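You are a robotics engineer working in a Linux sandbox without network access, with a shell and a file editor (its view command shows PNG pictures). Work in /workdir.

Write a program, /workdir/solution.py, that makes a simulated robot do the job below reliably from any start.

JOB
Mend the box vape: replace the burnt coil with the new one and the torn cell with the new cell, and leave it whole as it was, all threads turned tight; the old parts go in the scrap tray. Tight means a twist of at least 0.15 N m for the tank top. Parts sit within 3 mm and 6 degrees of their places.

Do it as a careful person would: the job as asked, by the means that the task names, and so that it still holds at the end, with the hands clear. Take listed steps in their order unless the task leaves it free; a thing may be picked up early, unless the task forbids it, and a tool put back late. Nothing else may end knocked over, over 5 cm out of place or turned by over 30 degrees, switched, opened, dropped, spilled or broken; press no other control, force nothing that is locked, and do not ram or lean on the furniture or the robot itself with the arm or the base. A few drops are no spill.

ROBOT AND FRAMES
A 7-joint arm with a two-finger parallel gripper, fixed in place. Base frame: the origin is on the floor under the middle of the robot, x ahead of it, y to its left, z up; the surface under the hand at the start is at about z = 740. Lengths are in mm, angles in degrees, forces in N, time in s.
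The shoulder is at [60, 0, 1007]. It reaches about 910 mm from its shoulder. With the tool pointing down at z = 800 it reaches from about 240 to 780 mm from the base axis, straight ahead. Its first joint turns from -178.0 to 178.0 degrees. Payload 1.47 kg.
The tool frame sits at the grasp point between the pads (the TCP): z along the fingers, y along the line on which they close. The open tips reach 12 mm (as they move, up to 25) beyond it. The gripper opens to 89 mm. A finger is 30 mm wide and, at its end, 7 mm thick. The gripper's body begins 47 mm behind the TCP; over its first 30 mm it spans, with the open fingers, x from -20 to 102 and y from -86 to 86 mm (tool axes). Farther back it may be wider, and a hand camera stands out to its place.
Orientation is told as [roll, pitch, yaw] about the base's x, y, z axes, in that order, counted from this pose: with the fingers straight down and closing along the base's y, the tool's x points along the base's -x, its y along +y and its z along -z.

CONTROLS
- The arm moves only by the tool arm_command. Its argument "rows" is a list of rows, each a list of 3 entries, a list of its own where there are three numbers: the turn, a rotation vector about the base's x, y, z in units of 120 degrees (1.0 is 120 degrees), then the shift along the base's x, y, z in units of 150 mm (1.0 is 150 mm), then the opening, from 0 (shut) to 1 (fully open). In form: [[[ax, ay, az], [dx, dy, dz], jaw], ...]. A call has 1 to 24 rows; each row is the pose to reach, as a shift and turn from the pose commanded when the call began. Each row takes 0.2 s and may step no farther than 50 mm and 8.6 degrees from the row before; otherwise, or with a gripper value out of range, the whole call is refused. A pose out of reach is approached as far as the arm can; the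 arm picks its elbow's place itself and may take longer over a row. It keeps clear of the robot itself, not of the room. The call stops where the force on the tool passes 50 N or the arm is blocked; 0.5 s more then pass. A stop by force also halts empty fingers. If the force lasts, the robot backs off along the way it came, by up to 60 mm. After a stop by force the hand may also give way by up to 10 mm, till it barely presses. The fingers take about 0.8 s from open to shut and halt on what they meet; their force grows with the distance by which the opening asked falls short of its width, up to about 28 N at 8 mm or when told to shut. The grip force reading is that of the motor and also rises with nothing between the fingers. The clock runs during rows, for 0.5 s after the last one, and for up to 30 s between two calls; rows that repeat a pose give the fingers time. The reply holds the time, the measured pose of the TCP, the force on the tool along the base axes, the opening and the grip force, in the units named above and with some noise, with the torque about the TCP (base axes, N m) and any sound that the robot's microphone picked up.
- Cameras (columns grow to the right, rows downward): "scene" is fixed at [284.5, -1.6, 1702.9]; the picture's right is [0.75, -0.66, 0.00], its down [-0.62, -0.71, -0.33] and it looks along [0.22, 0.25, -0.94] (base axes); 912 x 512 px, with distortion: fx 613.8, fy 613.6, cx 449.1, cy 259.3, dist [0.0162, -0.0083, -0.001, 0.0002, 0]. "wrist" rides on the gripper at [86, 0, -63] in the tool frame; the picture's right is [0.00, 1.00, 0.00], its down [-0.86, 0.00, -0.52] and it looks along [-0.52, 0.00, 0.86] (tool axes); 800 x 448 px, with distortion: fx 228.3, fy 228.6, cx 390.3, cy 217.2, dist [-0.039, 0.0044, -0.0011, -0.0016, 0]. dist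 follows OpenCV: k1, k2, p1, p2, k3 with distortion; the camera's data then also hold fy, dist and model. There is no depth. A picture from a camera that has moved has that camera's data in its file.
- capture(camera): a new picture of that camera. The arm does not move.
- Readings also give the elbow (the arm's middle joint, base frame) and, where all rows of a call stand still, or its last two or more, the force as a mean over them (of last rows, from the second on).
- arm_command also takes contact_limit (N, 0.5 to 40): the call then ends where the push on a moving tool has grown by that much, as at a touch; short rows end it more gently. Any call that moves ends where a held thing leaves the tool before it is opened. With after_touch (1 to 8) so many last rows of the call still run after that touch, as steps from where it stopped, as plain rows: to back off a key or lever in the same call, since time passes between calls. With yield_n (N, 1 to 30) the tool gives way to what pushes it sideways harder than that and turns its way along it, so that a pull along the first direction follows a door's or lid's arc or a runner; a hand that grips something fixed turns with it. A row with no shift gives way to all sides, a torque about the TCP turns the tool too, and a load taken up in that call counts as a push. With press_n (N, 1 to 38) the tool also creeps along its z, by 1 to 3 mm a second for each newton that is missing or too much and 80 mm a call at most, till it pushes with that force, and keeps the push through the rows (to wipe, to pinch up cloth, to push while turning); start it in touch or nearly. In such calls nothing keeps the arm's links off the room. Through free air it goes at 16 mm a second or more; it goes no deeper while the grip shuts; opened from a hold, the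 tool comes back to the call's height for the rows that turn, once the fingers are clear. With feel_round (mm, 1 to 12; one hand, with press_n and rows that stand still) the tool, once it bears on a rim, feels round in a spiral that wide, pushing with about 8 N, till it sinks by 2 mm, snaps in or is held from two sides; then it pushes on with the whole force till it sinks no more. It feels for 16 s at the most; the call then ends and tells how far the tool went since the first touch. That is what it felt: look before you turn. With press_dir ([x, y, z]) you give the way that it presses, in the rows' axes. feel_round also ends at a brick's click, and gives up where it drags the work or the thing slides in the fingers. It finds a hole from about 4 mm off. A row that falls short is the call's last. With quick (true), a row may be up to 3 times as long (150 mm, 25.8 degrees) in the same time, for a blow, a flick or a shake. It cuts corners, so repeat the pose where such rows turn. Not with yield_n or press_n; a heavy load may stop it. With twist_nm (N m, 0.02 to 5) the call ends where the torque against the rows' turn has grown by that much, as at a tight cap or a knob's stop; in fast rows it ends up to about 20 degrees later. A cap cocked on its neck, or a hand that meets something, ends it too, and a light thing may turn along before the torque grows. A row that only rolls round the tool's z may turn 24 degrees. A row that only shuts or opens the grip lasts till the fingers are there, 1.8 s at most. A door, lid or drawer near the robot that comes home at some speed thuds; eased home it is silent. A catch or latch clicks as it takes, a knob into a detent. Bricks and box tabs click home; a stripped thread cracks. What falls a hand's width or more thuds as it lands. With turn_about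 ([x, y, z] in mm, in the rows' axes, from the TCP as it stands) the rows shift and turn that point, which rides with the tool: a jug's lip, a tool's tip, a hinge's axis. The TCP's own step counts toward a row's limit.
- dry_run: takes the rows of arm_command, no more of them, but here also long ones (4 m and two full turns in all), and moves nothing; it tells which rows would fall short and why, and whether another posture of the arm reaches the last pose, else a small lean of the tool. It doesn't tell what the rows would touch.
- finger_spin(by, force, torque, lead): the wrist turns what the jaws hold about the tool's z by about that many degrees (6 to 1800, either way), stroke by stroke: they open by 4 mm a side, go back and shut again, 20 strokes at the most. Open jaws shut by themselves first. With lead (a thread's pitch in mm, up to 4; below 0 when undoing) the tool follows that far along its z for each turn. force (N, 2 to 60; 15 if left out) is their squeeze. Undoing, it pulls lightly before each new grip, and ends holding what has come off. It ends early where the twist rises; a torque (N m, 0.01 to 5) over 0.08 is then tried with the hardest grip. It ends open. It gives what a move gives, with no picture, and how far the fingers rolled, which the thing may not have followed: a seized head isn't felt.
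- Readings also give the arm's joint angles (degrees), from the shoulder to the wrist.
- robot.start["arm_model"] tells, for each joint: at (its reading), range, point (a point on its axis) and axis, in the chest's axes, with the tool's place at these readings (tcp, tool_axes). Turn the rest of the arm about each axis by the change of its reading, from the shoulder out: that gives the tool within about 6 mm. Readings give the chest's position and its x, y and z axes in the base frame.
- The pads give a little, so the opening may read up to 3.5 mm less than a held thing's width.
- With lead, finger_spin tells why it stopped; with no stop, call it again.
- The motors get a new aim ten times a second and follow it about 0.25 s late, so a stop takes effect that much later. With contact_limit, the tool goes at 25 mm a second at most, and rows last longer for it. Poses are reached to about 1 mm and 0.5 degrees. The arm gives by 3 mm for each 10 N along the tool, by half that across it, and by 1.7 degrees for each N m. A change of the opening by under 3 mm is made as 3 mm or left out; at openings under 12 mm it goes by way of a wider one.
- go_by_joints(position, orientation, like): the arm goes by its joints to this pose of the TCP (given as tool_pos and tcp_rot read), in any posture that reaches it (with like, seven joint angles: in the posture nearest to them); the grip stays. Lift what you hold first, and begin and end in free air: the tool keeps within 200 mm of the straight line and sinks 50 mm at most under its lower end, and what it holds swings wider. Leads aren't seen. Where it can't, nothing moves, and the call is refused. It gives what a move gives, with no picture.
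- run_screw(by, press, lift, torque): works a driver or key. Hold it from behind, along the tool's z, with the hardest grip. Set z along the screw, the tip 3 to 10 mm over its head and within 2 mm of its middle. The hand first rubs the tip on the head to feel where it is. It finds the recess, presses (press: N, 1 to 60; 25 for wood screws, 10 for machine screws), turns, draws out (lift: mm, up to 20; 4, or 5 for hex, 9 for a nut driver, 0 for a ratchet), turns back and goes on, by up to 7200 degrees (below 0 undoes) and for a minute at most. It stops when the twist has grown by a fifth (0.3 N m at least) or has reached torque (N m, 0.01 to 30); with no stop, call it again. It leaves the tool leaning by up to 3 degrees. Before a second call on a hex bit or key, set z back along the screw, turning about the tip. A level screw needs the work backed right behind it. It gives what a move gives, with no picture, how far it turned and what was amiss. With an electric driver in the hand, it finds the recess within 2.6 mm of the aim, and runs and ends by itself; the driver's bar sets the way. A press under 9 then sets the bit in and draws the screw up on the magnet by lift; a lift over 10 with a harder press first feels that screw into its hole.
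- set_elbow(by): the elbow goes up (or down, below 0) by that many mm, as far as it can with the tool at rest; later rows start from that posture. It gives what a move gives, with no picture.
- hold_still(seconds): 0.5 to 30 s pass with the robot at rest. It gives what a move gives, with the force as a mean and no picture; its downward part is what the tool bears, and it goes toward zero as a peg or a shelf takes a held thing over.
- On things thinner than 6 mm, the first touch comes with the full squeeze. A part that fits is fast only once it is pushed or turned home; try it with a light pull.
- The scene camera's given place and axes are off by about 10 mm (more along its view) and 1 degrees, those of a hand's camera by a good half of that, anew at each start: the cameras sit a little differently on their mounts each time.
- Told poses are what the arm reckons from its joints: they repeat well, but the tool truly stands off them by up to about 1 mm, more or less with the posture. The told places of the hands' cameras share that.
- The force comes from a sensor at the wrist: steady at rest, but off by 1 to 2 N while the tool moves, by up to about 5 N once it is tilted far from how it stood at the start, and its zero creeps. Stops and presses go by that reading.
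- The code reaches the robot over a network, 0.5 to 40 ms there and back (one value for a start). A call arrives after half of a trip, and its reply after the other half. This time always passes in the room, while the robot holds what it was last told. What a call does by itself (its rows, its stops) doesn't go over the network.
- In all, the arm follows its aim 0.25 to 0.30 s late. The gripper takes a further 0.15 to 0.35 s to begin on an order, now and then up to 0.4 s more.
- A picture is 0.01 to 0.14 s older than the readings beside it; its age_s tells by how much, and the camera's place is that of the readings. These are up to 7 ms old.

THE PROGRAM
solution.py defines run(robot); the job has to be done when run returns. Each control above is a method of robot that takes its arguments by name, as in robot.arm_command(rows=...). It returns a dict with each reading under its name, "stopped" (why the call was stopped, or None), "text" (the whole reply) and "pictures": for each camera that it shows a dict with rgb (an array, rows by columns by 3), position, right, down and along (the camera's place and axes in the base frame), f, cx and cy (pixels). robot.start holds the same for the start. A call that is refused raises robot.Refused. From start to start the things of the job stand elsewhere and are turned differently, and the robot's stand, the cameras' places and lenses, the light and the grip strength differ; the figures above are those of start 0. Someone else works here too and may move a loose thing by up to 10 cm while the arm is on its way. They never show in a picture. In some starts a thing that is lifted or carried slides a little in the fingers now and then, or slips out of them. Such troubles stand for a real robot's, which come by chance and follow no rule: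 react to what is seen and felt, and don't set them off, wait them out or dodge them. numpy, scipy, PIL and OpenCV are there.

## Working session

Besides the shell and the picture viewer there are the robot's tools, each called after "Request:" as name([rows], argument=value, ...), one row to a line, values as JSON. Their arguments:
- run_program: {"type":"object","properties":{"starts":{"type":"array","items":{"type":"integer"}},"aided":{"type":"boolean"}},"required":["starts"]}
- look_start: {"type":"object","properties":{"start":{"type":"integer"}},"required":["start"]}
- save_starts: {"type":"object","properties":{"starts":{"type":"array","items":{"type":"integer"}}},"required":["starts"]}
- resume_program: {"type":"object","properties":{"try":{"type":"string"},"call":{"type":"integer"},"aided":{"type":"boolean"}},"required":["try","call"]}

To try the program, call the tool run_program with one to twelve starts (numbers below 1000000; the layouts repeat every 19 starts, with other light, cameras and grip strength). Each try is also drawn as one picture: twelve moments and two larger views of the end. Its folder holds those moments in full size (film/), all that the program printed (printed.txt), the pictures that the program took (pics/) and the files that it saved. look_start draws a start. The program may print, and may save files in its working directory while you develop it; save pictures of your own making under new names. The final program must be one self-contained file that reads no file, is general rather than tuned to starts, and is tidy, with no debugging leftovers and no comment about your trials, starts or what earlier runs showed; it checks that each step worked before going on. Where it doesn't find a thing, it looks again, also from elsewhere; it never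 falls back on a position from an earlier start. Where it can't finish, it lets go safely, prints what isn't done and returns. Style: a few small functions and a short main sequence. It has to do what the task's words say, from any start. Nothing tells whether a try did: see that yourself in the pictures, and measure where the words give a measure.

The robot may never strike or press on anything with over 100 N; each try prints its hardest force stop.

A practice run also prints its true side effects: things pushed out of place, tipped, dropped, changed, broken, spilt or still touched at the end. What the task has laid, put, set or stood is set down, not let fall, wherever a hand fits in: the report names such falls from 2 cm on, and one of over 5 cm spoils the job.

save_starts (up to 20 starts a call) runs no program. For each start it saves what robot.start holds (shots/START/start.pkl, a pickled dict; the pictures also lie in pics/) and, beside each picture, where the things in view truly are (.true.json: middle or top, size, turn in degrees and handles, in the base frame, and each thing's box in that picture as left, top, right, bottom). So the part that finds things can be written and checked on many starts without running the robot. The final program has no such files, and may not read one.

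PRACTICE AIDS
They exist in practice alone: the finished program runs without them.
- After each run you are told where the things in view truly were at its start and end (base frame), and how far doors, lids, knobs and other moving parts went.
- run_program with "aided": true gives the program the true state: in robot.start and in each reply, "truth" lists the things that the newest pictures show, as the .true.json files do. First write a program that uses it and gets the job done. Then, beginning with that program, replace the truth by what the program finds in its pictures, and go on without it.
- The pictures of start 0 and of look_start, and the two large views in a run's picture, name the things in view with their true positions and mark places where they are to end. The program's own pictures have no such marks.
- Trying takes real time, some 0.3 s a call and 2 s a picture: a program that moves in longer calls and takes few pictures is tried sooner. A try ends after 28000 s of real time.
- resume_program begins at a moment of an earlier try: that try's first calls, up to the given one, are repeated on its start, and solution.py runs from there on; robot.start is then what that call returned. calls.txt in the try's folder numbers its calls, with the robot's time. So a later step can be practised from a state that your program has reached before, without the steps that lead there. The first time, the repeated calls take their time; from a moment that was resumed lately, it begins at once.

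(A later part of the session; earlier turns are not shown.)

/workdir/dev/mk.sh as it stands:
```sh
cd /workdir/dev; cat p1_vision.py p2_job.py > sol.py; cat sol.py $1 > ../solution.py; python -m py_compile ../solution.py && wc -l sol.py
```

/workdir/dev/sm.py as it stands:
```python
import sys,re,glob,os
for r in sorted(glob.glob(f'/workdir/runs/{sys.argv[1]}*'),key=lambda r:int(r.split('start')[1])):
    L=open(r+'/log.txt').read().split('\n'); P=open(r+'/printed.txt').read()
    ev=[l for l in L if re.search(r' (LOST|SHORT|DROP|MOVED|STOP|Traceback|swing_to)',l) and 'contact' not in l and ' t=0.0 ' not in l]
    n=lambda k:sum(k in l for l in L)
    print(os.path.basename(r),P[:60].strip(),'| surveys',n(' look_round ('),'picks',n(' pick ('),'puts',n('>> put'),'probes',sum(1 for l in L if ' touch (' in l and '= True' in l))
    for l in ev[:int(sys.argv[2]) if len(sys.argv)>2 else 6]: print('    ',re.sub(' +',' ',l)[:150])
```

Request:
run_program(starts=[55,56,57,58,59,60,61,62,63,64,65,66], aided=true)

```text
start 55: the program ran to its end; ended at 798 s after 465 calls; force stops 0; side effects: none; picture: runs/041_start55/film.png
truly, at the start (base frame, mm): new coil middle [325.0, 446.0, 752.0], turned 32.0 degrees; tank glass middle [479.0, 469.0, 845.0], turned -45.0 degrees; new cell middle [284.0, 513.0, 772.0], turned 48.0 degrees; tank top middle [479.0, 469.0, 853.0], turned -45.0 degrees; drip tip middle [479.0, 469.0, 878.0], turned -45.0 degrees; cell cap middle [504.0, 443.0, 831.0], turned -45.0 degrees; scrap top [619.0, 315.0, 744.0], turned -45.0 degrees
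truly, at the end (base frame, mm): tank glass middle [478.0, 469.0, 845.0], turned -52.0 degrees; tank top middle [479.0, 468.0, 853.0], turned 178.0 degrees; drip tip middle [479.0, 468.0, 878.0], turned 178.0 degrees; cell cap middle [504.0, 443.0, 831.0], turned -56.0 degrees; burnt coil middle [601.0, 332.0, 756.0], turned 50.0 degrees; torn cell middle [567.0, 332.0, 776.0], turned -73.0 degrees; scrap top [619.0, 315.0, 744.0], turned -45.0 degrees; box vape middle [491.0, 456.0, 790.0], turned -45.0 degrees; scrap tray middle [619.0, 315.0, 750.0], turned -45.0 degrees; thumb nut middle [735.0, 184.0, 747.0], turned -45.0 degrees; thumb nut middle [693.0, 142.0, 747.0], turned -45.0 degrees; thumb nut middle [778.0, 226.0, 747.0], turned -45.0 degrees; vape leaflet middle [663.0, 627.0, 873.0], turned -65.0 degrees; thumb nut middle [820.0, 269.0, 747.0], turned -45.0 degrees; spares holder middle [350.0, 555.0, 753.0], turned -45.0 degrees; bearing bar middle [774.0, 124.0, 747.0], turned -45.0 degrees
The vape is mended and the old parts are in the scrap tray.

start 56: the program ran to its end; ended at 741 s after 434 calls; force stops 0; side effects: none; picture: runs/041_start56/film.png
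truly, at the start (base frame, mm): new coil middle [397.0, 248.0, 752.0], turned 50.0 degrees; tank glass middle [570.0, 93.0, 845.0], turned -90.0 degrees; new cell middle [501.0, 22.0, 772.0], turned 92.0 degrees; tank top middle [570.0, 93.0, 853.0], turned -90.0 degrees; drip tip middle [570.0, 93.0, 878.0], turned -90.0 degrees; cell cap middle [570.0, 57.0, 831.0], turned -90.0 degrees; scrap top [560.0, -115.0, 744.0], turned -90.0 degrees; spares holder middle [540.0, 245.0, 753.0], turned -90.0 degrees; box vape middle [570.0, 75.0, 790.0], turned -90.0 degrees
truly, at the end (base frame, mm): tank glass middle [570.0, 93.0, 845.0], turned 96.0 degrees; tank top middle [570.0, 93.0, 853.0], turned 123.0 degrees; drip tip middle [570.0, 93.0, 878.0], turned 123.0 degrees; cell cap middle [570.0, 57.0, 831.0], turned -91.0 degrees; burnt coil middle [557.0, -113.0, 756.0], turned -91.0 degrees; torn cell middle [572.0, -81.0, 776.0], turned -27.0 degrees; scrap top [560.0, -115.0, 744.0], turned -90.0 degrees; scrap tray middle [560.0, -115.0, 750.0], turned -90.0 degrees; box vape middle [570.0, 75.0, 790.0], turned -90.0 degrees; vape leaflet middle [796.0, 14.0, 873.0], turned -78.0 degrees; thumb nut middle [550.0, -290.0, 747.0], turned -90.0 degrees; thumb nut middle [610.0, -290.0, 747.0], turned -90.0 degrees; thumb nut middle [490.0, -290.0, 747.0], turned -90.0 degrees; thumb nut middle [670.0, -290.0, 747.0], turned -90.0 degrees; spares holder middle [540.0, 245.0, 753.0], turned -90.0 degrees; bearing bar middle [535.0, -360.0, 747.0], turned -90.0 degrees
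The vape is mended and the old parts are in the scrap tray.

start 57: the program ran to its end; ended at 769 s after 446 calls; force stops 0; side effects: none; picture: runs/041_start57/film.png
truly, at the start (base frame, mm): new coil middle [487.0, 297.0, 752.0], turned 45.0 degrees; tank glass middle [570.0, 193.0, 845.0], turned -90.0 degrees; new cell middle [602.0, 354.0, 772.0], turned 128.0 degrees; tank top middle [570.0, 193.0, 853.0], turned -90.0 degrees; drip tip middle [570.0, 193.0, 878.0], turned -90.0 degrees; cell cap middle [570.0, 157.0, 831.0], turned -90.0 degrees; scrap top [560.0, -15.0, 744.0], turned -90.0 degrees
truly, at the end (base frame, mm): tank glass middle [570.0, 193.0, 845.0], turned 35.0 degrees; tank top middle [570.0, 193.0, 853.0], turned 112.0 degrees; drip tip middle [570.0, 193.0, 878.0], turned 112.0 degrees; cell cap middle [570.0, 157.0, 831.0], turned 59.0 degrees; burnt coil middle [533.0, 28.0, 756.0], turned -55.0 degrees; torn cell middle [553.0, -21.0, 776.0], turned 148.0 degrees; scrap top [558.0, -12.0, 744.0], turned -89.0 degrees; scrap tray middle [558.0, -12.0, 750.0], turned -89.0 degrees; box vape middle [570.0, 175.0, 790.0], turned -90.0 degrees; thumb nut middle [550.0, -190.0, 747.0], turned -90.0 degrees; thumb nut middle [490.0, -190.0, 747.0], turned -90.0 degrees; thumb nut middle [610.0, -190.0, 747.0], turned -90.0 degrees; thumb nut middle [670.0, -190.0, 747.0], turned -90.0 degrees; bearing bar middle [535.0, -260.0, 747.0], turned -90.0 degrees; mill hopper middle [670.0, -295.0, 761.0], turned -90.0 degrees; bearing bar middle [535.0, -315.0, 747.0], turned -90.0 degrees
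The vape is mended and the old parts are in the scrap tray.

start 58: the program ran to its end; ended at 781 s after 458 calls; force stops 0; side effects: none; picture: runs/041_start58/film.png
truly, at the start (base frame, mm): new coil middle [610.0, 147.0, 752.0], turned 69.0 degrees; tank glass middle [670.0, 93.0, 845.0], turned -90.0 degrees; new cell middle [724.0, 302.0, 772.0], turned -52.0 degrees; tank top middle [670.0, 93.0, 853.0], turned -90.0 degrees; drip tip middle [670.0, 93.0, 878.0], turned -90.0 degrees; cell cap middle [670.0, 57.0, 831.0], turned -90.0 degrees; scrap top [660.0, -115.0, 744.0], turned -90.0 degrees; spares holder middle [640.0, 245.0, 753.0], turned -90.0 degrees; box vape middle [670.0, 75.0, 790.0], turned -90.0 degrees
truly, at the end (base frame, mm): tank glass middle [670.0, 93.0, 845.0], turned 50.0 degrees; tank top middle [670.0, 93.0, 853.0], turned 123.0 degrees; drip tip middle [670.0, 93.0, 878.0], turned 123.0 degrees; cell cap middle [670.0, 57.0, 831.0], turned -21.0 degrees; burnt coil middle [658.0, -102.0, 756.0], turned -107.0 degrees; torn cell middle [642.0, -133.0, 776.0], turned -113.0 degrees; scrap top [661.0, -115.0, 744.0], turned -90.0 degrees; scrap tray middle [661.0, -115.0, 750.0], turned -90.0 degrees; box vape middle [670.0, 75.0, 790.0], turned -90.0 degrees; thumb nut middle [650.0, -290.0, 747.0], turned -90.0 degrees; thumb nut middle [590.0, -290.0, 747.0], turned -90.0 degrees; thumb nut middle [710.0, -290.0, 747.0], turned -90.0 degrees; thumb nut middle [770.0, -290.0, 747.0], turned -90.0 degrees; bearing bar middle [635.0, -360.0, 747.0], turned -90.0 degrees; vape leaflet middle [889.0, 84.0, 873.0], turned -100.0 degrees; bearing bar middle [635.0, -415.0, 747.0], turned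 -90.0 degrees
The vape is mended and the old parts are in the scrap tray.

start 59: the program ran to its end; ended at 807 s after 473 calls; force stops 0; side effects: none; picture: runs/041_start59/film.png
truly, at the start (base frame, mm): new coil middle [617.0, 287.0, 752.0], turned -41.0 degrees; tank glass middle [570.0, 193.0, 845.0], turned -90.0 degrees; new cell middle [701.0, 387.0, 772.0], turned 18.0 degrees; tank top middle [570.0, 193.0, 853.0], turned -90.0 degrees; drip tip middle [570.0, 193.0, 878.0], turned -90.0 degrees; cell cap middle [570.0, 157.0, 831.0], turned -90.0 degrees; scrap top [560.0, -15.0, 744.0], turned -90.0 degrees; box vape middle [570.0, 175.0, 790.0], turned -90.0 degrees; spares holder middle [540.0, 345.0, 753.0], turned -90.0 degrees
truly, at the end (base frame, mm): tank glass middle [570.0, 192.0, 845.0], turned -78.0 degrees; tank top middle [570.0, 192.0, 853.0], turned 114.0 degrees; drip tip middle [570.0, 192.0, 878.0], turned 114.0 degrees; cell cap middle [570.0, 156.0, 831.0], turned -91.0 degrees; burnt coil middle [555.0, 10.0, 756.0], turned -78.0 degrees; torn cell middle [554.0, -39.0, 776.0], turned -82.0 degrees; scrap top [560.0, -15.0, 744.0], turned -90.0 degrees; scrap tray middle [560.0, -15.0, 750.0], turned -90.0 degrees; box vape middle [570.0, 174.0, 790.0], turned -90.0 degrees; thumb nut middle [550.0, -190.0, 747.0], turned -90.0 degrees; thumb nut middle [490.0, -190.0, 747.0], turned -90.0 degrees; thumb nut middle [610.0, -190.0, 747.0], turned -90.0 degrees; thumb nut middle [670.0, -190.0, 747.0], turned -90.0 degrees; vape leaflet middle [793.0, 111.0, 873.0], turned -88.0 degrees; bearing bar middle [535.0, -260.0, 747.0], turned -90.0 degrees; mill hopper middle [670.0, -295.0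, 761.0], turned -90.0 degrees
The vape is mended and the old parts are in the scrap tray.

start 60: the program ran to its end; ended at 745 s after 432 calls; force stops 0; side effects: none; picture: runs/041_start60/film.png
truly, at the start (base frame, mm): new coil middle [516.0, -172.0, 752.0], turned -50.0 degrees; tank glass middle [620.0, -157.0, 845.0], turned -90.0 degrees; new cell middle [701.0, 76.0, 772.0], turned 161.0 degrees; tank top middle [620.0, -157.0, 853.0], turned -90.0 degrees; drip tip middle [620.0, -157.0, 878.0], turned -90.0 degrees; cell cap middle [620.0, -193.0, 831.0], turned -90.0 degrees; scrap top [610.0, -365.0, 744.0], turned -90.0 degrees; spares holder middle [590.0, -5.0, 753.0], turned -90.0 degrees; box vape middle [620.0, -175.0, 790.0], turned -90.0 degrees
truly, at the end (base frame, mm): tank glass middle [620.0, -157.0, 845.0], turned 71.0 degrees; tank top middle [620.0, -157.0, 853.0], turned 106.0 degrees; drip tip middle [620.0, -157.0, 878.0], turned 106.0 degrees; cell cap middle [620.0, -193.0, 831.0], turned -91.0 degrees; burnt coil middle [614.0, -347.0, 756.0], turned -169.0 degrees; torn cell middle [582.0, -331.0, 776.0], turned -91.0 degrees; scrap top [610.0, -365.0, 744.0], turned -90.0 degrees; scrap tray middle [610.0, -365.0, 750.0], turned -90.0 degrees; box vape middle [620.0, -175.0, 790.0], turned -90.0 degrees; vape leaflet middle [775.0, -274.0, 873.0], turned -90.0 degrees; thumb nut middle [600.0, -540.0, 747.0], turned -90.0 degrees; thumb nut middle [540.0, -540.0, 747.0], turned -90.0 degrees; thumb nut middle [660.0, -540.0, 747.0], turned -90.0 degrees; thumb nut middle [720.0, -540.0, 747.0], turned -90.0 degrees; spares holder middle [590.0, -5.0, 753.0], turned -90.0 degrees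; bearing bar middle [585.0, -610.0, 747.0], turned -90.0 degrees
The vape is mended and the old parts are in the scrap tray.

start 61: the program ran to its end; ended at 797 s after 456 calls; force stops 0; side effects: none; picture: runs/041_start61/film.png
truly, at the start (base frame, mm): new coil middle [519.0, 346.0, 752.0], turned 59.0 degrees; tank glass middle [620.0, 143.0, 845.0], turned -90.0 degrees; new cell middle [507.0, 274.0, 772.0], turned -113.0 degrees; tank top middle [620.0, 143.0, 853.0], turned -90.0 degrees; drip tip middle [620.0, 143.0, 878.0], turned -90.0 degrees; cell cap middle [620.0, 107.0, 831.0], turned -90.0 degrees; scrap top [610.0, -65.0, 744.0], turned -90.0 degrees; box vape middle [620.0, 125.0, 790.0], turned -90.0 degrees; spares holder middle [590.0, 295.0, 753.0], turned -90.0 degrees; scrap tray middle [610.0, -65.0, 750.0], turned -90.0 degrees
truly, at the end (base frame, mm): tank glass middle [620.0, 143.0, 845.0], turned -101.0 degrees; tank top middle [620.0, 143.0, 853.0], turned 110.0 degrees; drip tip middle [620.0, 143.0, 878.0], turned 110.0 degrees; cell cap middle [620.0, 107.0, 831.0], turned 48.0 degrees; burnt coil middle [633.0, -34.0, 756.0], turned 7.0 degrees; torn cell middle [583.0, -19.0, 776.0], turned -72.0 degrees; scrap top [610.0, -65.0, 744.0], turned -90.0 degrees; box vape middle [620.0, 125.0, 790.0], turned -90.0 degrees; scrap tray middle [610.0, -65.0, 750.0], turned -90.0 degrees; vape leaflet middle [832.0, 61.0, 873.0], turned -107.0 degrees; thumb nut middle [600.0, -240.0, 747.0], turned -90.0 degrees; thumb nut middle [540.0, -240.0, 747.0], turned -90.0 degrees; thumb nut middle [660.0, -240.0, 747.0], turned -90.0 degrees; thumb nut middle [720.0, -240.0, 747.0], turned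 -90.0 degrees; spares holder middle [590.0, 295.0, 753.0], turned -90.0 degrees; bearing bar middle [585.0, -310.0, 747.0], turned -90.0 degrees
The vape is mended and the old parts are in the scrap tray.

start 62: the program ran to its end; ended at 812 s after 480 calls; force stops 0; side effects: none; picture: runs/041_start62/film.png
truly, at the start (base frame, mm): new coil middle [467.0, 354.0, 752.0], turned -69.0 degrees; tank glass middle [620.0, 193.0, 845.0], turned -90.0 degrees; new cell middle [701.0, 294.0, 772.0], turned 166.0 degrees; tank top middle [620.0, 193.0, 853.0], turned -90.0 degrees; drip tip middle [620.0, 193.0, 878.0], turned -90.0 degrees; cell cap middle [620.0, 157.0, 831.0], turned -90.0 degrees; scrap top [610.0, -15.0, 744.0], turned -90.0 degrees
truly, at the end (base frame, mm): tank glass middle [620.0, 192.0, 845.0], turned -80.0 degrees; tank top middle [620.0, 193.0, 853.0], turned 116.0 degrees; drip tip middle [620.0, 193.0, 878.0], turned 116.0 degrees; cell cap middle [620.0, 157.0, 831.0], turned -81.0 degrees; burnt coil middle [608.0, -3.0, 756.0], turned 0.0 degrees; torn cell middle [623.0, 28.0, 776.0], turned -93.0 degrees; scrap top [610.0, -15.0, 744.0], turned -90.0 degrees; scrap tray middle [610.0, -15.0, 750.0], turned -90.0 degrees; box vape middle [620.0, 175.0, 790.0], turned -90.0 degrees; thumb nut middle [600.0, -190.0, 747.0], turned -90.0 degrees; thumb nut middle [660.0, -190.0, 747.0], turned -90.0 degrees; thumb nut middle [540.0, -190.0, 747.0], turned -90.0 degrees; vape leaflet middle [876.0, 182.0, 873.0], turned -88.0 degrees; thumb nut middle [720.0, -190.0, 747.0], turned -90.0 degrees; spares holder middle [590.0, 345.0, 753.0], turned -90.0 degrees; bearing bar middle [585.0, -260.0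, 747.0], turned -90.0 degrees
The vape is mended and the old parts are in the scrap tray.

start 63: the program ran to its end; ended at 733 s after 437 calls; force stops 0; side effects: none; picture: runs/041_start63/film.png
truly, at the start (base frame, mm): new coil middle [455.0, 169.0, 752.0], turned -2.0 degrees; tank glass middle [570.0, 93.0, 845.0], turned -90.0 degrees; new cell middle [523.0, -12.0, 772.0], turned 88.0 degrees; tank top middle [570.0, 93.0, 853.0], turned -90.0 degrees; drip tip middle [570.0, 93.0, 878.0], turned -90.0 degrees; cell cap middle [570.0, 57.0, 831.0], turned -90.0 degrees; scrap top [560.0, -115.0, 744.0], turned -90.0 degrees; box vape middle [570.0, 75.0, 790.0], turned -90.0 degrees
truly, at the end (base frame, mm): tank glass middle [570.0, 93.0, 845.0], turned 89.0 degrees; tank top middle [570.0, 93.0, 853.0], turned 124.0 degrees; drip tip middle [570.0, 93.0, 878.0], turned 124.0 degrees; cell cap middle [570.0, 57.0, 831.0], turned -21.0 degrees; burnt coil middle [561.0, -91.0, 756.0], turned -102.0 degrees; torn cell middle [543.0, -122.0, 776.0], turned -90.0 degrees; scrap tray middle [560.0, -115.0, 750.0], turned -90.0 degrees; box vape middle [570.0, 75.0, 790.0], turned -90.0 degrees; thumb nut middle [550.0, -290.0, 747.0], turned -90.0 degrees; thumb nut middle [490.0, -290.0, 747.0], turned -90.0 degrees; thumb nut middle [610.0, -290.0, 747.0], turned -90.0 degrees; thumb nut middle [670.0, -290.0, 747.0], turned -90.0 degrees; bearing bar middle [535.0, -360.0, 747.0], turned -90.0 degrees; vape leaflet middle [753.0, 155.0, 873.0], turned -84.0 degrees; bearing bar middle [535.0, -415.0, 747.0], turned -90.0 degrees; mill hopper middle [670.0, -395.0, 761.0], turned -90.0 degrees
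The vape is mended and the old parts are in the scrap tray.

start 64: the program ran to its end; ended at 758 s after 443 calls; force stops 0; side effects: none; picture: runs/041_start64/film.png
truly, at the start (base frame, mm): new coil middle [394.0, 144.0, 752.0], turned 48.0 degrees; tank glass middle [570.0, 93.0, 845.0], turned -90.0 degrees; new cell middle [507.0, -82.0, 772.0], turned -104.0 degrees; tank top middle [570.0, 93.0, 853.0], turned -90.0 degrees; drip tip middle [570.0, 93.0, 878.0], turned -90.0 degrees; cell cap middle [570.0, 57.0, 831.0], turned -90.0 degrees; scrap top [488.0, 99.0, 744.0], turned -87.0 degrees; thumb nut middle [490.0, -290.0, 747.0], turned -90.0 degrees; thumb nut middle [550.0, -290.0, 747.0], turned -90.0 degrees; box vape middle [570.0, 75.0, 790.0], turned -90.0 degrees; thumb nut middle [610.0, -290.0, 747.0], turned -90.0 degrees; bearing bar middle [535.0, -360.0, 747.0], turned -90.0 degrees; scrap tray middle [488.0, 99.0, 750.0], turned -87.0 degrees; thumb nut middle [670.0, -290.0, 747.0], turned -90.0 degrees; bearing bar middle [535.0, -415.0, 747.0], turned -90.0 degrees
truly, at the end (base frame, mm): tank glass middle [570.0, 93.0, 845.0], turned -90.0 degrees; tank top middle [570.0, 93.0, 853.0], turned 123.0 degrees; drip tip middle [570.0, 93.0, 878.0], turned 123.0 degrees; cell cap middle [570.0, 57.0, 831.0], turned -151.0 degrees; burnt coil middle [495.0, 96.0, 756.0], turned 151.0 degrees; torn cell middle [477.0, 64.0, 776.0], turned -111.0 degrees; scrap top [488.0, 99.0, 744.0], turned -87.0 degrees; box vape middle [570.0, 75.0, 790.0], turned -90.0 degrees; scrap tray middle [488.0, 99.0, 750.0], turned -87.0 degrees; spares holder middle [540.0, 245.0, 753.0], turned -90.0 degrees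; vape leaflet middle [847.0, -42.0, 873.0], turned -83.0 degrees; thumb nut middle [490.0, -290.0, 747.0], turned -90.0 degrees; thumb nut middle [550.0, -290.0, 747.0], turned -90.0 degrees; thumb nut middle [610.0, -290.0, 747.0], turned -90.0 degrees
The vape is mended and the old parts are in the scrap tray.

start 65: the program ran to its end; ended at 744 s after 429 calls; force stops 0; side effects: none; picture: runs/041_start65/film.png
truly, at the start (base frame, mm): new coil middle [384.0, 596.0, 752.0], turned -77.0 degrees; tank glass middle [479.0, 469.0, 845.0], turned -45.0 degrees; new cell middle [482.0, 371.0, 772.0], turned 48.0 degrees; tank top middle [479.0, 469.0, 853.0], turned -45.0 degrees; drip tip middle [479.0, 469.0, 878.0], turned -45.0 degrees; cell cap middle [504.0, 443.0, 831.0], turned -45.0 degrees; scrap top [619.0, 315.0, 744.0], turned -45.0 degrees
truly, at the end (base frame, mm): tank glass middle [479.0, 469.0, 845.0], turned 145.0 degrees; tank top middle [479.0, 468.0, 853.0], turned 170.0 degrees; drip tip middle [479.0, 468.0, 878.0], turned 170.0 degrees; cell cap middle [504.0, 443.0, 831.0], turned 64.0 degrees; burnt coil middle [598.0, 324.0, 756.0], turned -50.0 degrees; torn cell middle [629.0, 292.0, 776.0], turned -90.0 degrees; scrap top [619.0, 315.0, 744.0], turned -45.0 degrees; scrap tray middle [619.0, 315.0, 750.0], turned -45.0 degrees; box vape middle [492.0, 456.0, 790.0], turned -45.0 degrees; thumb nut middle [735.0, 184.0, 747.0], turned -45.0 degrees; thumb nut middle [693.0, 141.0, 747.0], turned -45.0 degrees; thumb nut middle [778.0, 226.0, 747.0], turned -45.0 degrees; thumb nut middle [820.0, 269.0, 747.0], turned -45.0 degrees; bearing bar middle [774.0, 124.0, 747.0], turned -45.0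 degrees; bearing bar middle [813.0, 85.0, 747.0], turned -45.0 degrees; mill hopper middle [894.0, 194.0, 761.0], turned -45.0 degrees
The vape is mended and the old parts are in the scrap tray.

start 66: the program ran to its end; ended at 859 s after 496 calls; force stops 0; side effects: none; picture: runs/041_start66/film.png
truly, at the start (base frame, mm): new coil middle [433.0, 336.0, 746.0], turned -100.0 degrees; tank glass middle [620.0, 293.0, 845.0], turned -90.0 degrees; new cell middle [643.0, 353.0, 772.0], turned 132.0 degrees; tank top middle [620.0, 293.0, 853.0], turned -90.0 degrees; drip tip middle [620.0, 293.0, 878.0], turned -90.0 degrees; cell cap middle [620.0, 257.0, 831.0], turned -90.0 degrees; scrap top [610.0, 85.0, 744.0], turned -90.0 degrees; spares holder middle [471.0, 325.0, 753.0], turned -100.0 degrees
truly, at the end (base frame, mm): tank glass middle [620.0, 292.0, 845.0], turned -93.0 degrees; tank top middle [620.0, 293.0, 853.0], turned 108.0 degrees; drip tip middle [620.0, 293.0, 878.0], turned 108.0 degrees; cell cap middle [620.0, 257.0, 831.0], turned -11.0 degrees; burnt coil middle [603.0, 105.0, 756.0], turned 153.0 degrees; torn cell middle [619.0, 73.0, 776.0], turned 161.0 degrees; scrap top [610.0, 85.0, 744.0], turned -90.0 degrees; scrap tray middle [610.0, 85.0, 750.0], turned -90.0 degrees; thumb nut middle [600.0, -90.0, 747.0], turned -90.0 degrees; box vape middle [620.0, 275.0, 790.0], turned -90.0 degrees; thumb nut middle [540.0, -90.0, 747.0], turned -90.0 degrees; thumb nut middle [720.0, -90.0, 747.0], turned -90.0 degrees; bearing bar middle [585.0, -160.0, 747.0], turned -90.0 degrees; vape leaflet middle [847.0, 236.0, 873.0], turned -83.0 degrees; mill hopper middle [720.0, -195.0, 761.0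], turned -90.0 degrees; bearing bar middle [585.0, -215.0, 747.0], turned -90.0 degrees
The vape is mended and the old parts are in the scrap tray.
```

```bash
cd /workdir/dev; cp sol.py ok_041.py; cp p1_vision.py p1_041.py; cp p2_job.py p2_041.py; python sm.py 041 8 | grep -v swing_to; grep -h SLID ../runs/041*/log.txt | sed 's/  */ /g' | cut -c1-150; grep -h END ../runs/041*/log.txt | grep -o "'new coil.*"
```

```text
041_start55 The vape is mended and the old parts are in the scrap tray. | surveys 16 picks 5 puts 5 probes 17
     #321 t=542.2 v55 STOP stopped in row 5: the held thing left the tool; the commanded pose is now the measured one [504.1, 443.4, 884.4] [-0.1, 0.1, 0.0
     #321 t=542.2 v55 LOST torn cell [504.0, 443.0, 803.0] tilt 0 tcp [504.1 443.4 884.4]
041_start56 The vape is mended and the old parts are in the scrap tray. | surveys 15 picks 5 puts 5 probes 17
     #290 t=486.3 v50 MOVED tank top [570.0, 93.0, 853.0] -> [578.0, 94.0, 855.0] tilt 5 yaw 122.0 123.0 w 27.6 tcp [577.2 56.8 850.9]
     #295 t=491.0 v50 MOVED tank top [578.0, 94.0, 855.0] -> [569.0, 93.0, 853.0] tilt 0 yaw 123.0 123.0 w 27.6 tcp [570.8 57.4 858.7]
041_start57 The vape is mended and the old parts are in the scrap tray. | surveys 16 picks 5 puts 5 probes 17
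041_start58 The vape is mended and the old parts are in the scrap tray. | surveys 16 picks 6 puts 6 probes 17
041_start59 The vape is mended and the old parts are in the scrap tray. | surveys 16 picks 6 puts 6 probes 24
041_start60 The vape is mended and the old parts are in the scrap tray. | surveys 15 picks 5 puts 5 probes 16
041_start61 The vape is mended and the old parts are in the scrap tray. | surveys 17 picks 6 puts 5 probes 16
     #381 t=671.9 v71 MOVED cell cap [519.0, 94.0, 750.0] -> [533.0, 184.0, 750.0] tilt 0 yaw -51.0 -51.0 w 41.6 tcp [519.7 94. 795.8]
041_start62 The vape is mended and the old parts are in the scrap tray. | surveys 18 picks 7 puts 6 probes 17
     #134 t=227.9 v32 MOVED new coil [467.0, 354.0, 752.0] -> [398.0, 350.0, 752.0] tilt 0 yaw -69.0 -66.0 w 26.9 tcp [466.9 354. 799. ]
041_start63 The vape is mended and the old parts are in the scrap tray. | surveys 15 picks 5 puts 5 probes 18
041_start64 The vape is mended and the old parts are in the scrap tray. | surveys 15 picks 5 puts 5 probes 19
041_start65 The vape is mended and the old parts are in the scrap tray. | surveys 15 picks 5 puts 5 probes 16
041_start66 The vape is mended and the old parts are in the scrap tray. | surveys 18 picks 7 puts 7 probes 19
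'new coil': ([478.0, 468.0, 837.0], 0), 'new cell': ([504.0, 443.0, 803.0], 0)} cpu 46.648001786
'new coil': ([570.0, 93.0, 837.0], 0), 'new cell': ([570.0, 57.0, 803.0], 0)} cpu 45.157750967
'new coil': ([570.0, 193.0, 837.0], 0), 'new cell': ([570.0, 157.0, 803.0], 0)} cpu 48.48788865
'new coil': ([670.0, 93.0, 837.0], 0), 'new cell': ([671.0, 57.0, 803.0], 0)} cpu 49.175797516
'new coil': ([570.0, 193.0, 837.0], 0), 'new cell': ([570.0, 157.0, 803.0], 0)} cpu 50.073407552
'new coil': ([619.0, -157.0, 837.0], 0), 'new cell': ([620.0, -193.0, 803.0], 0)} cpu 44.68290343
'new coil': ([620.0, 143.0, 837.0], 0), 'new cell': ([621.0, 106.0, 803.0], 0)} cpu 53.273257463
'new coil': ([620.0, 193.0, 837.0], 0), 'new cell': ([620.0, 157.0, 803.0], 0)} cpu 55.716393217
'new coil': ([570.0, 93.0, 837.0], 0), 'new cell': ([569.0, 57.0, 803.0], 0)} cpu 44.948273137
'new coil': ([570.0, 93.0, 837.0], 0), 'new cell': ([570.0, 57.0, 803.0], 0)} cpu 45.51353514
'new coil': ([479.0, 469.0, 837.0], 0), 'new cell': ([504.0, 444.0, 803.0], 0)} cpu 46.165181218
'new coil': ([620.0, 293.0, 837.0], 0), 'new cell': ([620.0, 257.0, 803.0], 0)} cpu 56.949153949
```

```bash
cd /workdir/dev; sh mk.sh; (cat sol.py spy.py; echo "N_DROP=3; NEAR=(40,130)"; cat inject.py) > ../solution.py; wc -l ../solution.py
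```

```text
1097 sol.py
1212 ../solution.py
```

Request:
run_program(starts=[0,1,3,4,5,9,12,14,17,18], aided=true)

```text
start 0: the program ran to its end; ended at 520 s after 292 calls; force stops 0; side effects: none; picture: runs/042_start0/film.png
truly, at the start (base frame, mm): new coil middle [487.0, 297.0, 752.0], turned 45.0 degrees; tank glass middle [570.0, 193.0, 845.0], turned -90.0 degrees; new cell middle [602.0, 354.0, 772.0], turned 128.0 degrees; tank top middle [570.0, 193.0, 853.0], turned -90.0 degrees; drip tip middle [570.0, 193.0, 878.0], turned -90.0 degrees; cell cap middle [570.0, 157.0, 831.0], turned -90.0 degrees; scrap top [560.0, -15.0, 744.0], turned -90.0 degrees; box vape middle [570.0, 175.0, 790.0], turned -90.0 degrees; spares holder middle [540.0, 345.0, 753.0], turned -90.0 degrees
truly, at the end (base frame, mm): new coil middle [570.0, 194.0, 837.0], turned -67.0 degrees; tank glass middle [459.0, 119.0, 755.0], turned -104.0 degrees; new cell middle [602.0, 354.0, 772.0], turned 128.0 degrees; tank top middle [479.0, 184.0, 760.0], turned 23.0 degrees; drip tip middle [479.0, 184.0, 785.0], turned 23.0 degrees; cell cap middle [570.0, 157.0, 831.0], turned -90.0 degrees; burnt coil middle [560.0, -7.0, 756.0], turned -81.0 degrees; scrap top [560.0, -15.0, 744.0], turned -90.0 degrees; scrap tray middle [560.0, -15.0, 750.0], turned -90.0 degrees; box vape middle [570.0, 175.0, 790.0], turned -90.0 degrees; vape leaflet middle [805.0, 236.0, 873.0], turned -92.0 degrees; thumb nut middle [670.0, -190.0, 747.0], turned -90.0 degrees; thumb nut middle [610.0, -190.0, 747.0], turned -90.0 degrees; thumb nut middle [550.0, -190.0, 747.0], turned -90.0 degrees; thumb nut middle [490.0, -190.0, 747.0], turned -90.0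 degrees; mill hopper middle [670.0, -295.0, 761.0], turned -90.0 degrees
Stopped: the tank glass was not found. Not done: fit the glass; fit the tank top; turn it tight; pull off the cell cap; scrap the torn cell; fit the new cell; fit the cell cap; press it home; check that the burnt coil is in the tray; check that the torn cell is in the tray

start 1: the program ran to its end; ended at 1293 s after 717 calls; force stops 0; side effects: none; picture: runs/042_start1/film.png
truly, at the start (base frame, mm): new coil middle [610.0, 147.0, 752.0], turned 69.0 degrees; tank glass middle [670.0, 93.0, 845.0], turned -90.0 degrees; new cell middle [724.0, 302.0, 772.0], turned -52.0 degrees; tank top middle [670.0, 93.0, 853.0], turned -90.0 degrees; drip tip middle [670.0, 93.0, 878.0], turned -90.0 degrees; cell cap middle [670.0, 57.0, 831.0], turned -90.0 degrees; scrap top [660.0, -115.0, 744.0], turned -90.0 degrees; thumb nut middle [590.0, -290.0, 747.0], turned -90.0 degrees; thumb nut middle [650.0, -290.0, 747.0], turned -90.0 degrees; bearing bar middle [635.0, -360.0, 747.0], turned -90.0 degrees; bearing bar middle [635.0, -415.0, 747.0], turned -90.0 degrees; side frame middle [635.0, -475.0, 775.0], turned -90.0 degrees
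truly, at the end (base frame, mm): tank glass middle [670.0, 93.0, 845.0], turned 127.0 degrees; tank top middle [670.0, 93.0, 853.0], turned 89.0 degrees; drip tip middle [670.0, 93.0, 878.0], turned 89.0 degrees; cell cap middle [670.0, 57.0, 831.0], turned -91.0 degrees; burnt coil middle [649.0, -77.0, 756.0], turned 113.0 degrees; torn cell middle [678.0, -75.0, 776.0], turned -130.0 degrees; scrap top [661.0, -116.0, 744.0], turned -90.0 degrees; scrap tray middle [661.0, -116.0, 750.0], turned -90.0 degrees; box vape middle [670.0, 75.0, 790.0], turned -90.0 degrees; vape leaflet middle [889.0, 84.0, 873.0], turned -100.0 degrees; thumb nut middle [650.0, -290.0, 747.0], turned -90.0 degrees; thumb nut middle [710.0, -290.0, 747.0], turned -90.0 degrees; thumb nut middle [590.0, -290.0, 747.0], turned -90.0 degrees; thumb nut middle [770.0, -290.0, 747.0], turned -90.0 degrees; spares holder middle [640.0, 245.0, 753.0], turned -90.0 degrees; bearing bar middle [635.0, -360.0, 747.0], turned -90.0 degrees
The vape is mended and the old parts are in the scrap tray.

start 3: the program ran to its end; ended at 966 s after 556 calls; force stops 0; side effects: none; picture: runs/042_start3/film.png
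truly, at the start (base frame, mm): new coil middle [516.0, -172.0, 752.0], turned -50.0 degrees; tank glass middle [620.0, -157.0, 845.0], turned -90.0 degrees; new cell middle [701.0, 76.0, 772.0], turned 161.0 degrees; tank top middle [620.0, -157.0, 853.0], turned -90.0 degrees; drip tip middle [620.0, -157.0, 878.0], turned -90.0 degrees; cell cap middle [620.0, -193.0, 831.0], turned -90.0 degrees; scrap top [610.0, -365.0, 744.0], turned -90.0 degrees; box vape middle [620.0, -175.0, 790.0], turned -90.0 degrees; spares holder middle [590.0, -5.0, 753.0], turned -90.0 degrees
truly, at the end (base frame, mm): tank glass middle [620.0, -158.0, 845.0], turned -80.0 degrees; tank top middle [620.0, -157.0, 853.0], turned 74.0 degrees; drip tip middle [620.0, -157.0, 878.0], turned 74.0 degrees; cell cap middle [620.0, -193.0, 831.0], turned -80.0 degrees; burnt coil middle [614.0, -346.0, 756.0], turned -170.0 degrees; torn cell middle [580.0, -330.0, 776.0], turned -91.0 degrees; scrap top [610.0, -365.0, 744.0], turned -90.0 degrees; scrap tray middle [610.0, -365.0, 750.0], turned -90.0 degrees; box vape middle [620.0, -175.0, 790.0], turned -90.0 degrees; vape leaflet middle [775.0, -274.0, 873.0], turned -90.0 degrees; thumb nut middle [600.0, -540.0, 747.0], turned -90.0 degrees; thumb nut middle [540.0, -540.0, 747.0], turned -90.0 degrees; thumb nut middle [660.0, -540.0, 747.0], turned -90.0 degrees; thumb nut middle [720.0, -540.0, 747.0], turned -90.0 degrees; spares holder middle [590.0, -5.0, 753.0], turned -90.0 degrees; bearing bar middle [585.0, -610.0, 747.0], turned -90.0 degrees
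The vape is mended and the old parts are in the scrap tray.

start 4: the program ran to its end; ended at 1209 s after 659 calls; force stops 0; side effects: none; picture: runs/042_start4/film.png
truly, at the start (base frame, mm): new coil middle [519.0, 346.0, 752.0], turned 59.0 degrees; tank glass middle [620.0, 143.0, 845.0], turned -90.0 degrees; new cell middle [507.0, 274.0, 772.0], turned -113.0 degrees; tank top middle [620.0, 143.0, 853.0], turned -90.0 degrees; drip tip middle [620.0, 143.0, 878.0], turned -90.0 degrees; cell cap middle [620.0, 107.0, 831.0], turned -90.0 degrees; scrap top [610.0, -65.0, 744.0], turned -90.0 degrees; box vape middle [620.0, 125.0, 790.0], turned -90.0 degrees; scrap tray middle [610.0, -65.0, 750.0], turned -90.0 degrees; thumb nut middle [540.0, -240.0, 747.0], turned -90.0 degrees
truly, at the end (base frame, mm): tank glass middle [620.0, 143.0, 845.0], turned 46.0 degrees; tank top middle [620.0, 143.0, 853.0], turned 118.0 degrees; drip tip middle [620.0, 143.0, 878.0], turned 118.0 degrees; cell cap middle [620.0, 107.0, 831.0], turned -99.0 degrees; burnt coil middle [600.0, -56.0, 756.0], turned 14.0 degrees; torn cell middle [598.0, -91.0, 753.0], turned -124.0 degrees; scrap top [605.0, -66.0, 744.0], turned -91.0 degrees; scrap tray middle [605.0, -66.0, 750.0], turned -91.0 degrees; thumb nut middle [600.0, -240.0, 747.0], turned -90.0 degrees; thumb nut middle [660.0, -240.0, 747.0], turned -90.0 degrees; thumb nut middle [720.0, -240.0, 747.0], turned -90.0 degrees; box vape middle [620.0, 125.0, 790.0], turned -90.0 degrees; vape leaflet middle [832.0, 61.0, 873.0], turned -107.0 degrees; mill hopper middle [720.0, -345.0, 761.0], turned -90.0 degrees; bearing bar middle [585.0, -365.0, 747.0], turned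 -90.0 degrees; side frame middle [585.0, -425.0, 775.0], turned -90.0 degrees
The vape is mended and the old parts are in the scrap tray.

start 5: the program ran to its end; ended at 1034 s after 586 calls; force stops 0; side effects: none; picture: runs/042_start5/film.png
truly, at the start (base frame, mm): new coil middle [467.0, 354.0, 752.0], turned -69.0 degrees; tank glass middle [620.0, 193.0, 845.0], turned -90.0 degrees; new cell middle [701.0, 294.0, 772.0], turned 166.0 degrees; tank top middle [620.0, 193.0, 853.0], turned -90.0 degrees; drip tip middle [620.0, 193.0, 878.0], turned -90.0 degrees; cell cap middle [620.0, 157.0, 831.0], turned -90.0 degrees; scrap top [610.0, -15.0, 744.0], turned -90.0 degrees; box vape middle [620.0, 175.0, 790.0], turned -90.0 degrees; spares holder middle [590.0, 345.0, 753.0], turned -90.0 degrees
truly, at the end (base frame, mm): tank glass middle [620.0, 194.0, 845.0], turned 91.0 degrees; tank top middle [620.0, 193.0, 853.0], turned 117.0 degrees; drip tip middle [620.0, 193.0, 878.0], turned 117.0 degrees; cell cap middle [620.0, 157.0, 831.0], turned -13.0 degrees; burnt coil middle [631.0, 30.0, 756.0], turned -97.0 degrees; torn cell middle [582.0, 28.0, 776.0], turned -53.0 degrees; scrap top [610.0, -15.0, 744.0], turned -90.0 degrees; scrap tray middle [610.0, -15.0, 750.0], turned -90.0 degrees; box vape middle [620.0, 175.0, 790.0], turned -90.0 degrees; thumb nut middle [540.0, -190.0, 747.0], turned -90.0 degrees; thumb nut middle [600.0, -190.0, 747.0], turned -90.0 degrees; thumb nut middle [660.0, -190.0, 747.0], turned -90.0 degrees; thumb nut middle [720.0, -190.0, 747.0], turned -90.0 degrees; vape leaflet middle [876.0, 182.0, 873.0], turned -88.0 degrees; spares holder middle [590.0, 345.0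, 753.0], turned -90.0 degrees; bearing bar middle [585.0, -260.0, 747.0], turned -90.0 degrees
The vape is mended and the old parts are in the scrap tray.

start 9: the program ran to its end; ended at 1149 s after 630 calls; force stops 0; side effects: none; picture: runs/042_start9/film.png
truly, at the start (base frame, mm): new coil middle [433.0, 336.0, 746.0], turned -100.0 degrees; tank glass middle [620.0, 293.0, 845.0], turned -90.0 degrees; new cell middle [643.0, 353.0, 772.0], turned 132.0 degrees; tank top middle [620.0, 293.0, 853.0], turned -90.0 degrees; drip tip middle [620.0, 293.0, 878.0], turned -90.0 degrees; cell cap middle [620.0, 257.0, 831.0], turned -90.0 degrees; scrap top [610.0, 85.0, 744.0], turned -90.0 degrees; spares holder middle [471.0, 325.0, 753.0], turned -100.0 degrees; box vape middle [620.0, 275.0, 790.0], turned -90.0 degrees
truly, at the end (base frame, mm): tank glass middle [620.0, 293.0, 845.0], turned 175.0 degrees; tank top middle [620.0, 294.0, 853.0], turned 105.0 degrees; drip tip middle [620.0, 294.0, 878.0], turned 105.0 degrees; cell cap middle [620.0, 258.0, 831.0], turned -114.0 degrees; burnt coil middle [605.0, 107.0, 751.0], turned -90.0 degrees; torn cell middle [621.0, 58.0, 776.0], turned -97.0 degrees; scrap top [610.0, 85.0, 744.0], turned -90.0 degrees; scrap tray middle [610.0, 85.0, 750.0], turned -90.0 degrees; thumb nut middle [600.0, -90.0, 747.0], turned -90.0 degrees; box vape middle [620.0, 276.0, 790.0], turned -90.0 degrees; thumb nut middle [660.0, -90.0, 747.0], turned -90.0 degrees; thumb nut middle [540.0, -90.0, 747.0], turned -90.0 degrees; thumb nut middle [720.0, -90.0, 747.0], turned -90.0 degrees; bearing bar middle [585.0, -160.0, 747.0], turned -90.0 degrees; vape leaflet middle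 [847.0, 237.0, 873.0], turned -83.0 degrees; spares holder middle [471.0, 325.0, 753.0], turned -100.0 degrees
The vape is mended and the old parts are in the scrap tray.

start 12: the program ran to its end; ended at 3946 s after 1810 calls; force stops 0; side effects: none; picture: runs/042_start12/film.png
truly, at the start (base frame, mm): new coil middle [647.0, 353.0, 752.0], turned -109.0 degrees; tank glass middle [570.0, 93.0, 845.0], turned -90.0 degrees; new cell middle [426.0, 110.0, 772.0], turned -131.0 degrees; tank top middle [570.0, 93.0, 853.0], turned -90.0 degrees; drip tip middle [570.0, 93.0, 878.0], turned -90.0 degrees; cell cap middle [570.0, 57.0, 831.0], turned -90.0 degrees; scrap top [560.0, -115.0, 744.0], turned -90.0 degrees; spares holder middle [540.0, 245.0, 753.0], turned -90.0 degrees; box vape middle [570.0, 75.0, 790.0], turned -90.0 degrees
truly, at the end (base frame, mm): new coil middle [647.0, 353.0, 752.0], turned -109.0 degrees; tank glass middle [571.0, 93.0, 845.0], turned -90.0 degrees; new cell middle [426.0, 110.0, 772.0], turned -130.0 degrees; tank top middle [445.0, 120.0, 755.0], turned 21.0 degrees; drip tip middle [436.0, 143.0, 755.0], turned 20.0 degrees; cell cap middle [571.0, 57.0, 831.0], turned -90.0 degrees; burnt coil middle [571.0, 93.0, 837.0], turned -90.0 degrees; scrap top [558.0, -99.0, 744.0], turned -93.0 degrees; vape leaflet middle [811.0, 26.0, 873.0], turned -101.0 degrees; spares holder middle [540.0, 245.0, 753.0], turned -90.0 degrees; box vape middle [570.0, 75.0, 790.0], turned -90.0 degrees; scrap tray middle [558.0, -99.0, 750.0], turned -93.0 degrees
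Stopped: the tank top could not be brought to its place. Not done: unscrew the tank top; lift off the glass; scrap the burnt coil; fit the new coil; fit the glass; fit the tank top; turn it tight; pull off the cell cap; scrap the torn cell; fit the new cell; fit the cell cap; press it home; check that the burnt coil is in the tray; check that the torn cell is in the tray

start 14: the program ran to its end; ended at 910 s after 515 calls; force stops 0; side effects: vp cell on the floor; picture: runs/042_start14/film.png
truly, at the start (base frame, mm): new coil middle [624.0, 295.0, 752.0], turned 30.0 degrees; tank glass middle [570.0, 243.0, 845.0], turned -90.0 degrees; new cell middle [489.0, 555.0, 772.0], turned -50.0 degrees; tank top middle [570.0, 243.0, 853.0], turned -90.0 degrees; drip tip middle [570.0, 243.0, 878.0], turned -90.0 degrees; cell cap middle [570.0, 207.0, 831.0], turned -90.0 degrees; scrap top [560.0, 35.0, 744.0], turned -90.0 degrees; thumb nut middle [490.0, -140.0, 747.0], turned -90.0 degrees; scrap tray middle [560.0, 35.0, 750.0], turned -90.0 degrees; thumb nut middle [550.0, -140.0, 747.0], turned -90.0 degrees; bearing bar middle [535.0, -210.0, 747.0], turned -90.0 degrees; thumb nut middle [610.0, -140.0, 747.0], turned -90.0 degrees; box vape middle [570.0, 225.0, 790.0], turned -90.0 degrees
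truly, at the end (base frame, mm): tank glass middle [569.0, 242.0, 845.0], turned 81.0 degrees; tank top middle [570.0, 242.0, 853.0], turned 111.0 degrees; drip tip middle [570.0, 242.0, 878.0], turned 111.0 degrees; cell cap middle [474.0, 221.0, 750.0], turned 164.0 degrees; burnt coil middle [555.0, 46.0, 756.0], turned -95.0 degrees; torn cell middle [586.0, 61.0, 776.0], turned -50.0 degrees; scrap top [560.0, 35.0, 744.0], turned -90.0 degrees; vape leaflet middle [780.0, 184.0, 873.0], turned -95.0 degrees; box vape middle [570.0, 224.0, 790.0], turned -90.0 degrees; scrap tray middle [560.0, 35.0, 750.0], turned -90.0 degrees; thumb nut middle [670.0, -140.0, 747.0], turned -90.0 degrees; thumb nut middle [610.0, -140.0, 747.0], turned -90.0 degrees; thumb nut middle [550.0, -140.0, 747.0], turned -90.0 degrees; thumb nut middle [490.0, -140.0, 747.0], turned -90.0 degrees; spares holder middle [540.0, 395.0, 753.0], turned -90.0 degrees; bearing bar middle [535.0, -210.0, 747.0], turned -90.0 degrees
Stopped: the new cell was not found. Not done: fit the new cell; fit the cell cap; press it home; check that the burnt coil is in the tray; check that the torn cell is in the tray

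start 17: the program ran to its end; ended at 1114 s after 611 calls; force stops 0; side effects: none; picture: runs/042_start17/film.png
truly, at the start (base frame, mm): new coil middle [325.0, 446.0, 752.0], turned 32.0 degrees; tank glass middle [479.0, 469.0, 845.0], turned -45.0 degrees; new cell middle [284.0, 513.0, 772.0], turned 48.0 degrees; tank top middle [479.0, 469.0, 853.0], turned -45.0 degrees; drip tip middle [479.0, 469.0, 878.0], turned -45.0 degrees; cell cap middle [504.0, 443.0, 831.0], turned -45.0 degrees; scrap top [619.0, 315.0, 744.0], turned -45.0 degrees; spares holder middle [350.0, 555.0, 753.0], turned -45.0 degrees
truly, at the end (base frame, mm): tank glass middle [479.0, 468.0, 845.0], turned -17.0 degrees; tank top middle [479.0, 469.0, 853.0], turned 26.0 degrees; drip tip middle [479.0, 469.0, 878.0], turned 26.0 degrees; cell cap middle [504.0, 443.0, 831.0], turned 34.0 degrees; burnt coil middle [611.0, 317.0, 756.0], turned -53.0 degrees; torn cell middle [578.0, 317.0, 776.0], turned 8.0 degrees; scrap top [619.0, 315.0, 744.0], turned -45.0 degrees; scrap tray middle [619.0, 315.0, 750.0], turned -45.0 degrees; box vape middle [492.0, 456.0, 790.0], turned -45.0 degrees; thumb nut middle [735.0, 184.0, 747.0], turned -45.0 degrees; thumb nut middle [693.0, 142.0, 747.0], turned -45.0 degrees; thumb nut middle [778.0, 226.0, 747.0], turned -45.0 degrees; thumb nut middle [820.0, 269.0, 747.0], turned -45.0 degrees; vape leaflet middle [663.0, 627.0, 873.0], turned -65.0 degrees; bearing bar middle [774.0, 124.0, 747.0], turned -45.0 degrees; spares holder middle [350.0, 555.0, 753.0], turned -45.0 degrees
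The vape is mended and the old parts are in the scrap tray.

start 18: the program ran to its end; ended at 2880 s after 1556 calls; force stops 0; side effects: none; picture: runs/042_start18/film.png
truly, at the start (base frame, mm): new coil middle [397.0, 248.0, 752.0], turned 50.0 degrees; tank glass middle [570.0, 93.0, 845.0], turned -90.0 degrees; new cell middle [501.0, 22.0, 772.0], turned 92.0 degrees; tank top middle [570.0, 93.0, 853.0], turned -90.0 degrees; drip tip middle [570.0, 93.0, 878.0], turned -90.0 degrees; cell cap middle [570.0, 57.0, 831.0], turned -90.0 degrees; scrap top [560.0, -115.0, 744.0], turned -90.0 degrees; spares holder middle [540.0, 245.0, 753.0], turned -90.0 degrees; box vape middle [570.0, 75.0, 790.0], turned -90.0 degrees
truly, at the end (base frame, mm): new coil middle [397.0, 248.0, 752.0], turned 50.0 degrees; tank glass middle [457.0, 170.0, 755.0], turned -99.0 degrees; new cell middle [501.0, 22.0, 772.0], turned 92.0 degrees; tank top middle [473.0, 91.0, 760.0], turned 21.0 degrees; drip tip middle [473.0, 91.0, 785.0], turned 21.0 degrees; cell cap middle [570.0, 57.0, 831.0], turned -89.0 degrees; burnt coil middle [544.0, -75.0, 750.0], turned 84.0 degrees; scrap top [567.0, -126.0, 744.0], turned -105.0 degrees; scrap tray middle [567.0, -126.0, 750.0], turned -105.0 degrees; box vape middle [570.0, 75.0, 790.0], turned -89.0 degrees; thumb nut middle [610.0, -290.0, 747.0], turned -90.0 degrees; vape leaflet middle [796.0, 14.0, 873.0], turned -78.0 degrees; bearing bar middle [535.0, -360.0, 747.0], turned -90.0 degrees; mill hopper middle [670.0, -395.0, 761.0], turned -90.0 degrees; bearing bar middle [535.0, -415.0, 747.0], turned -90.0 degrees; spares holder middle [540.0, 245.0, 753.0], turned -90.0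 degrees
Stopped: the burnt coil could not be brought to its place. Not done: scrap the burnt coil; fit the new coil; fit the glass; fit the tank top; turn it tight; pull off the cell cap; scrap the torn cell; fit the new cell; fit the cell cap; press it home; check that the burnt coil is in the tray; check that the torn cell is in the tray
```

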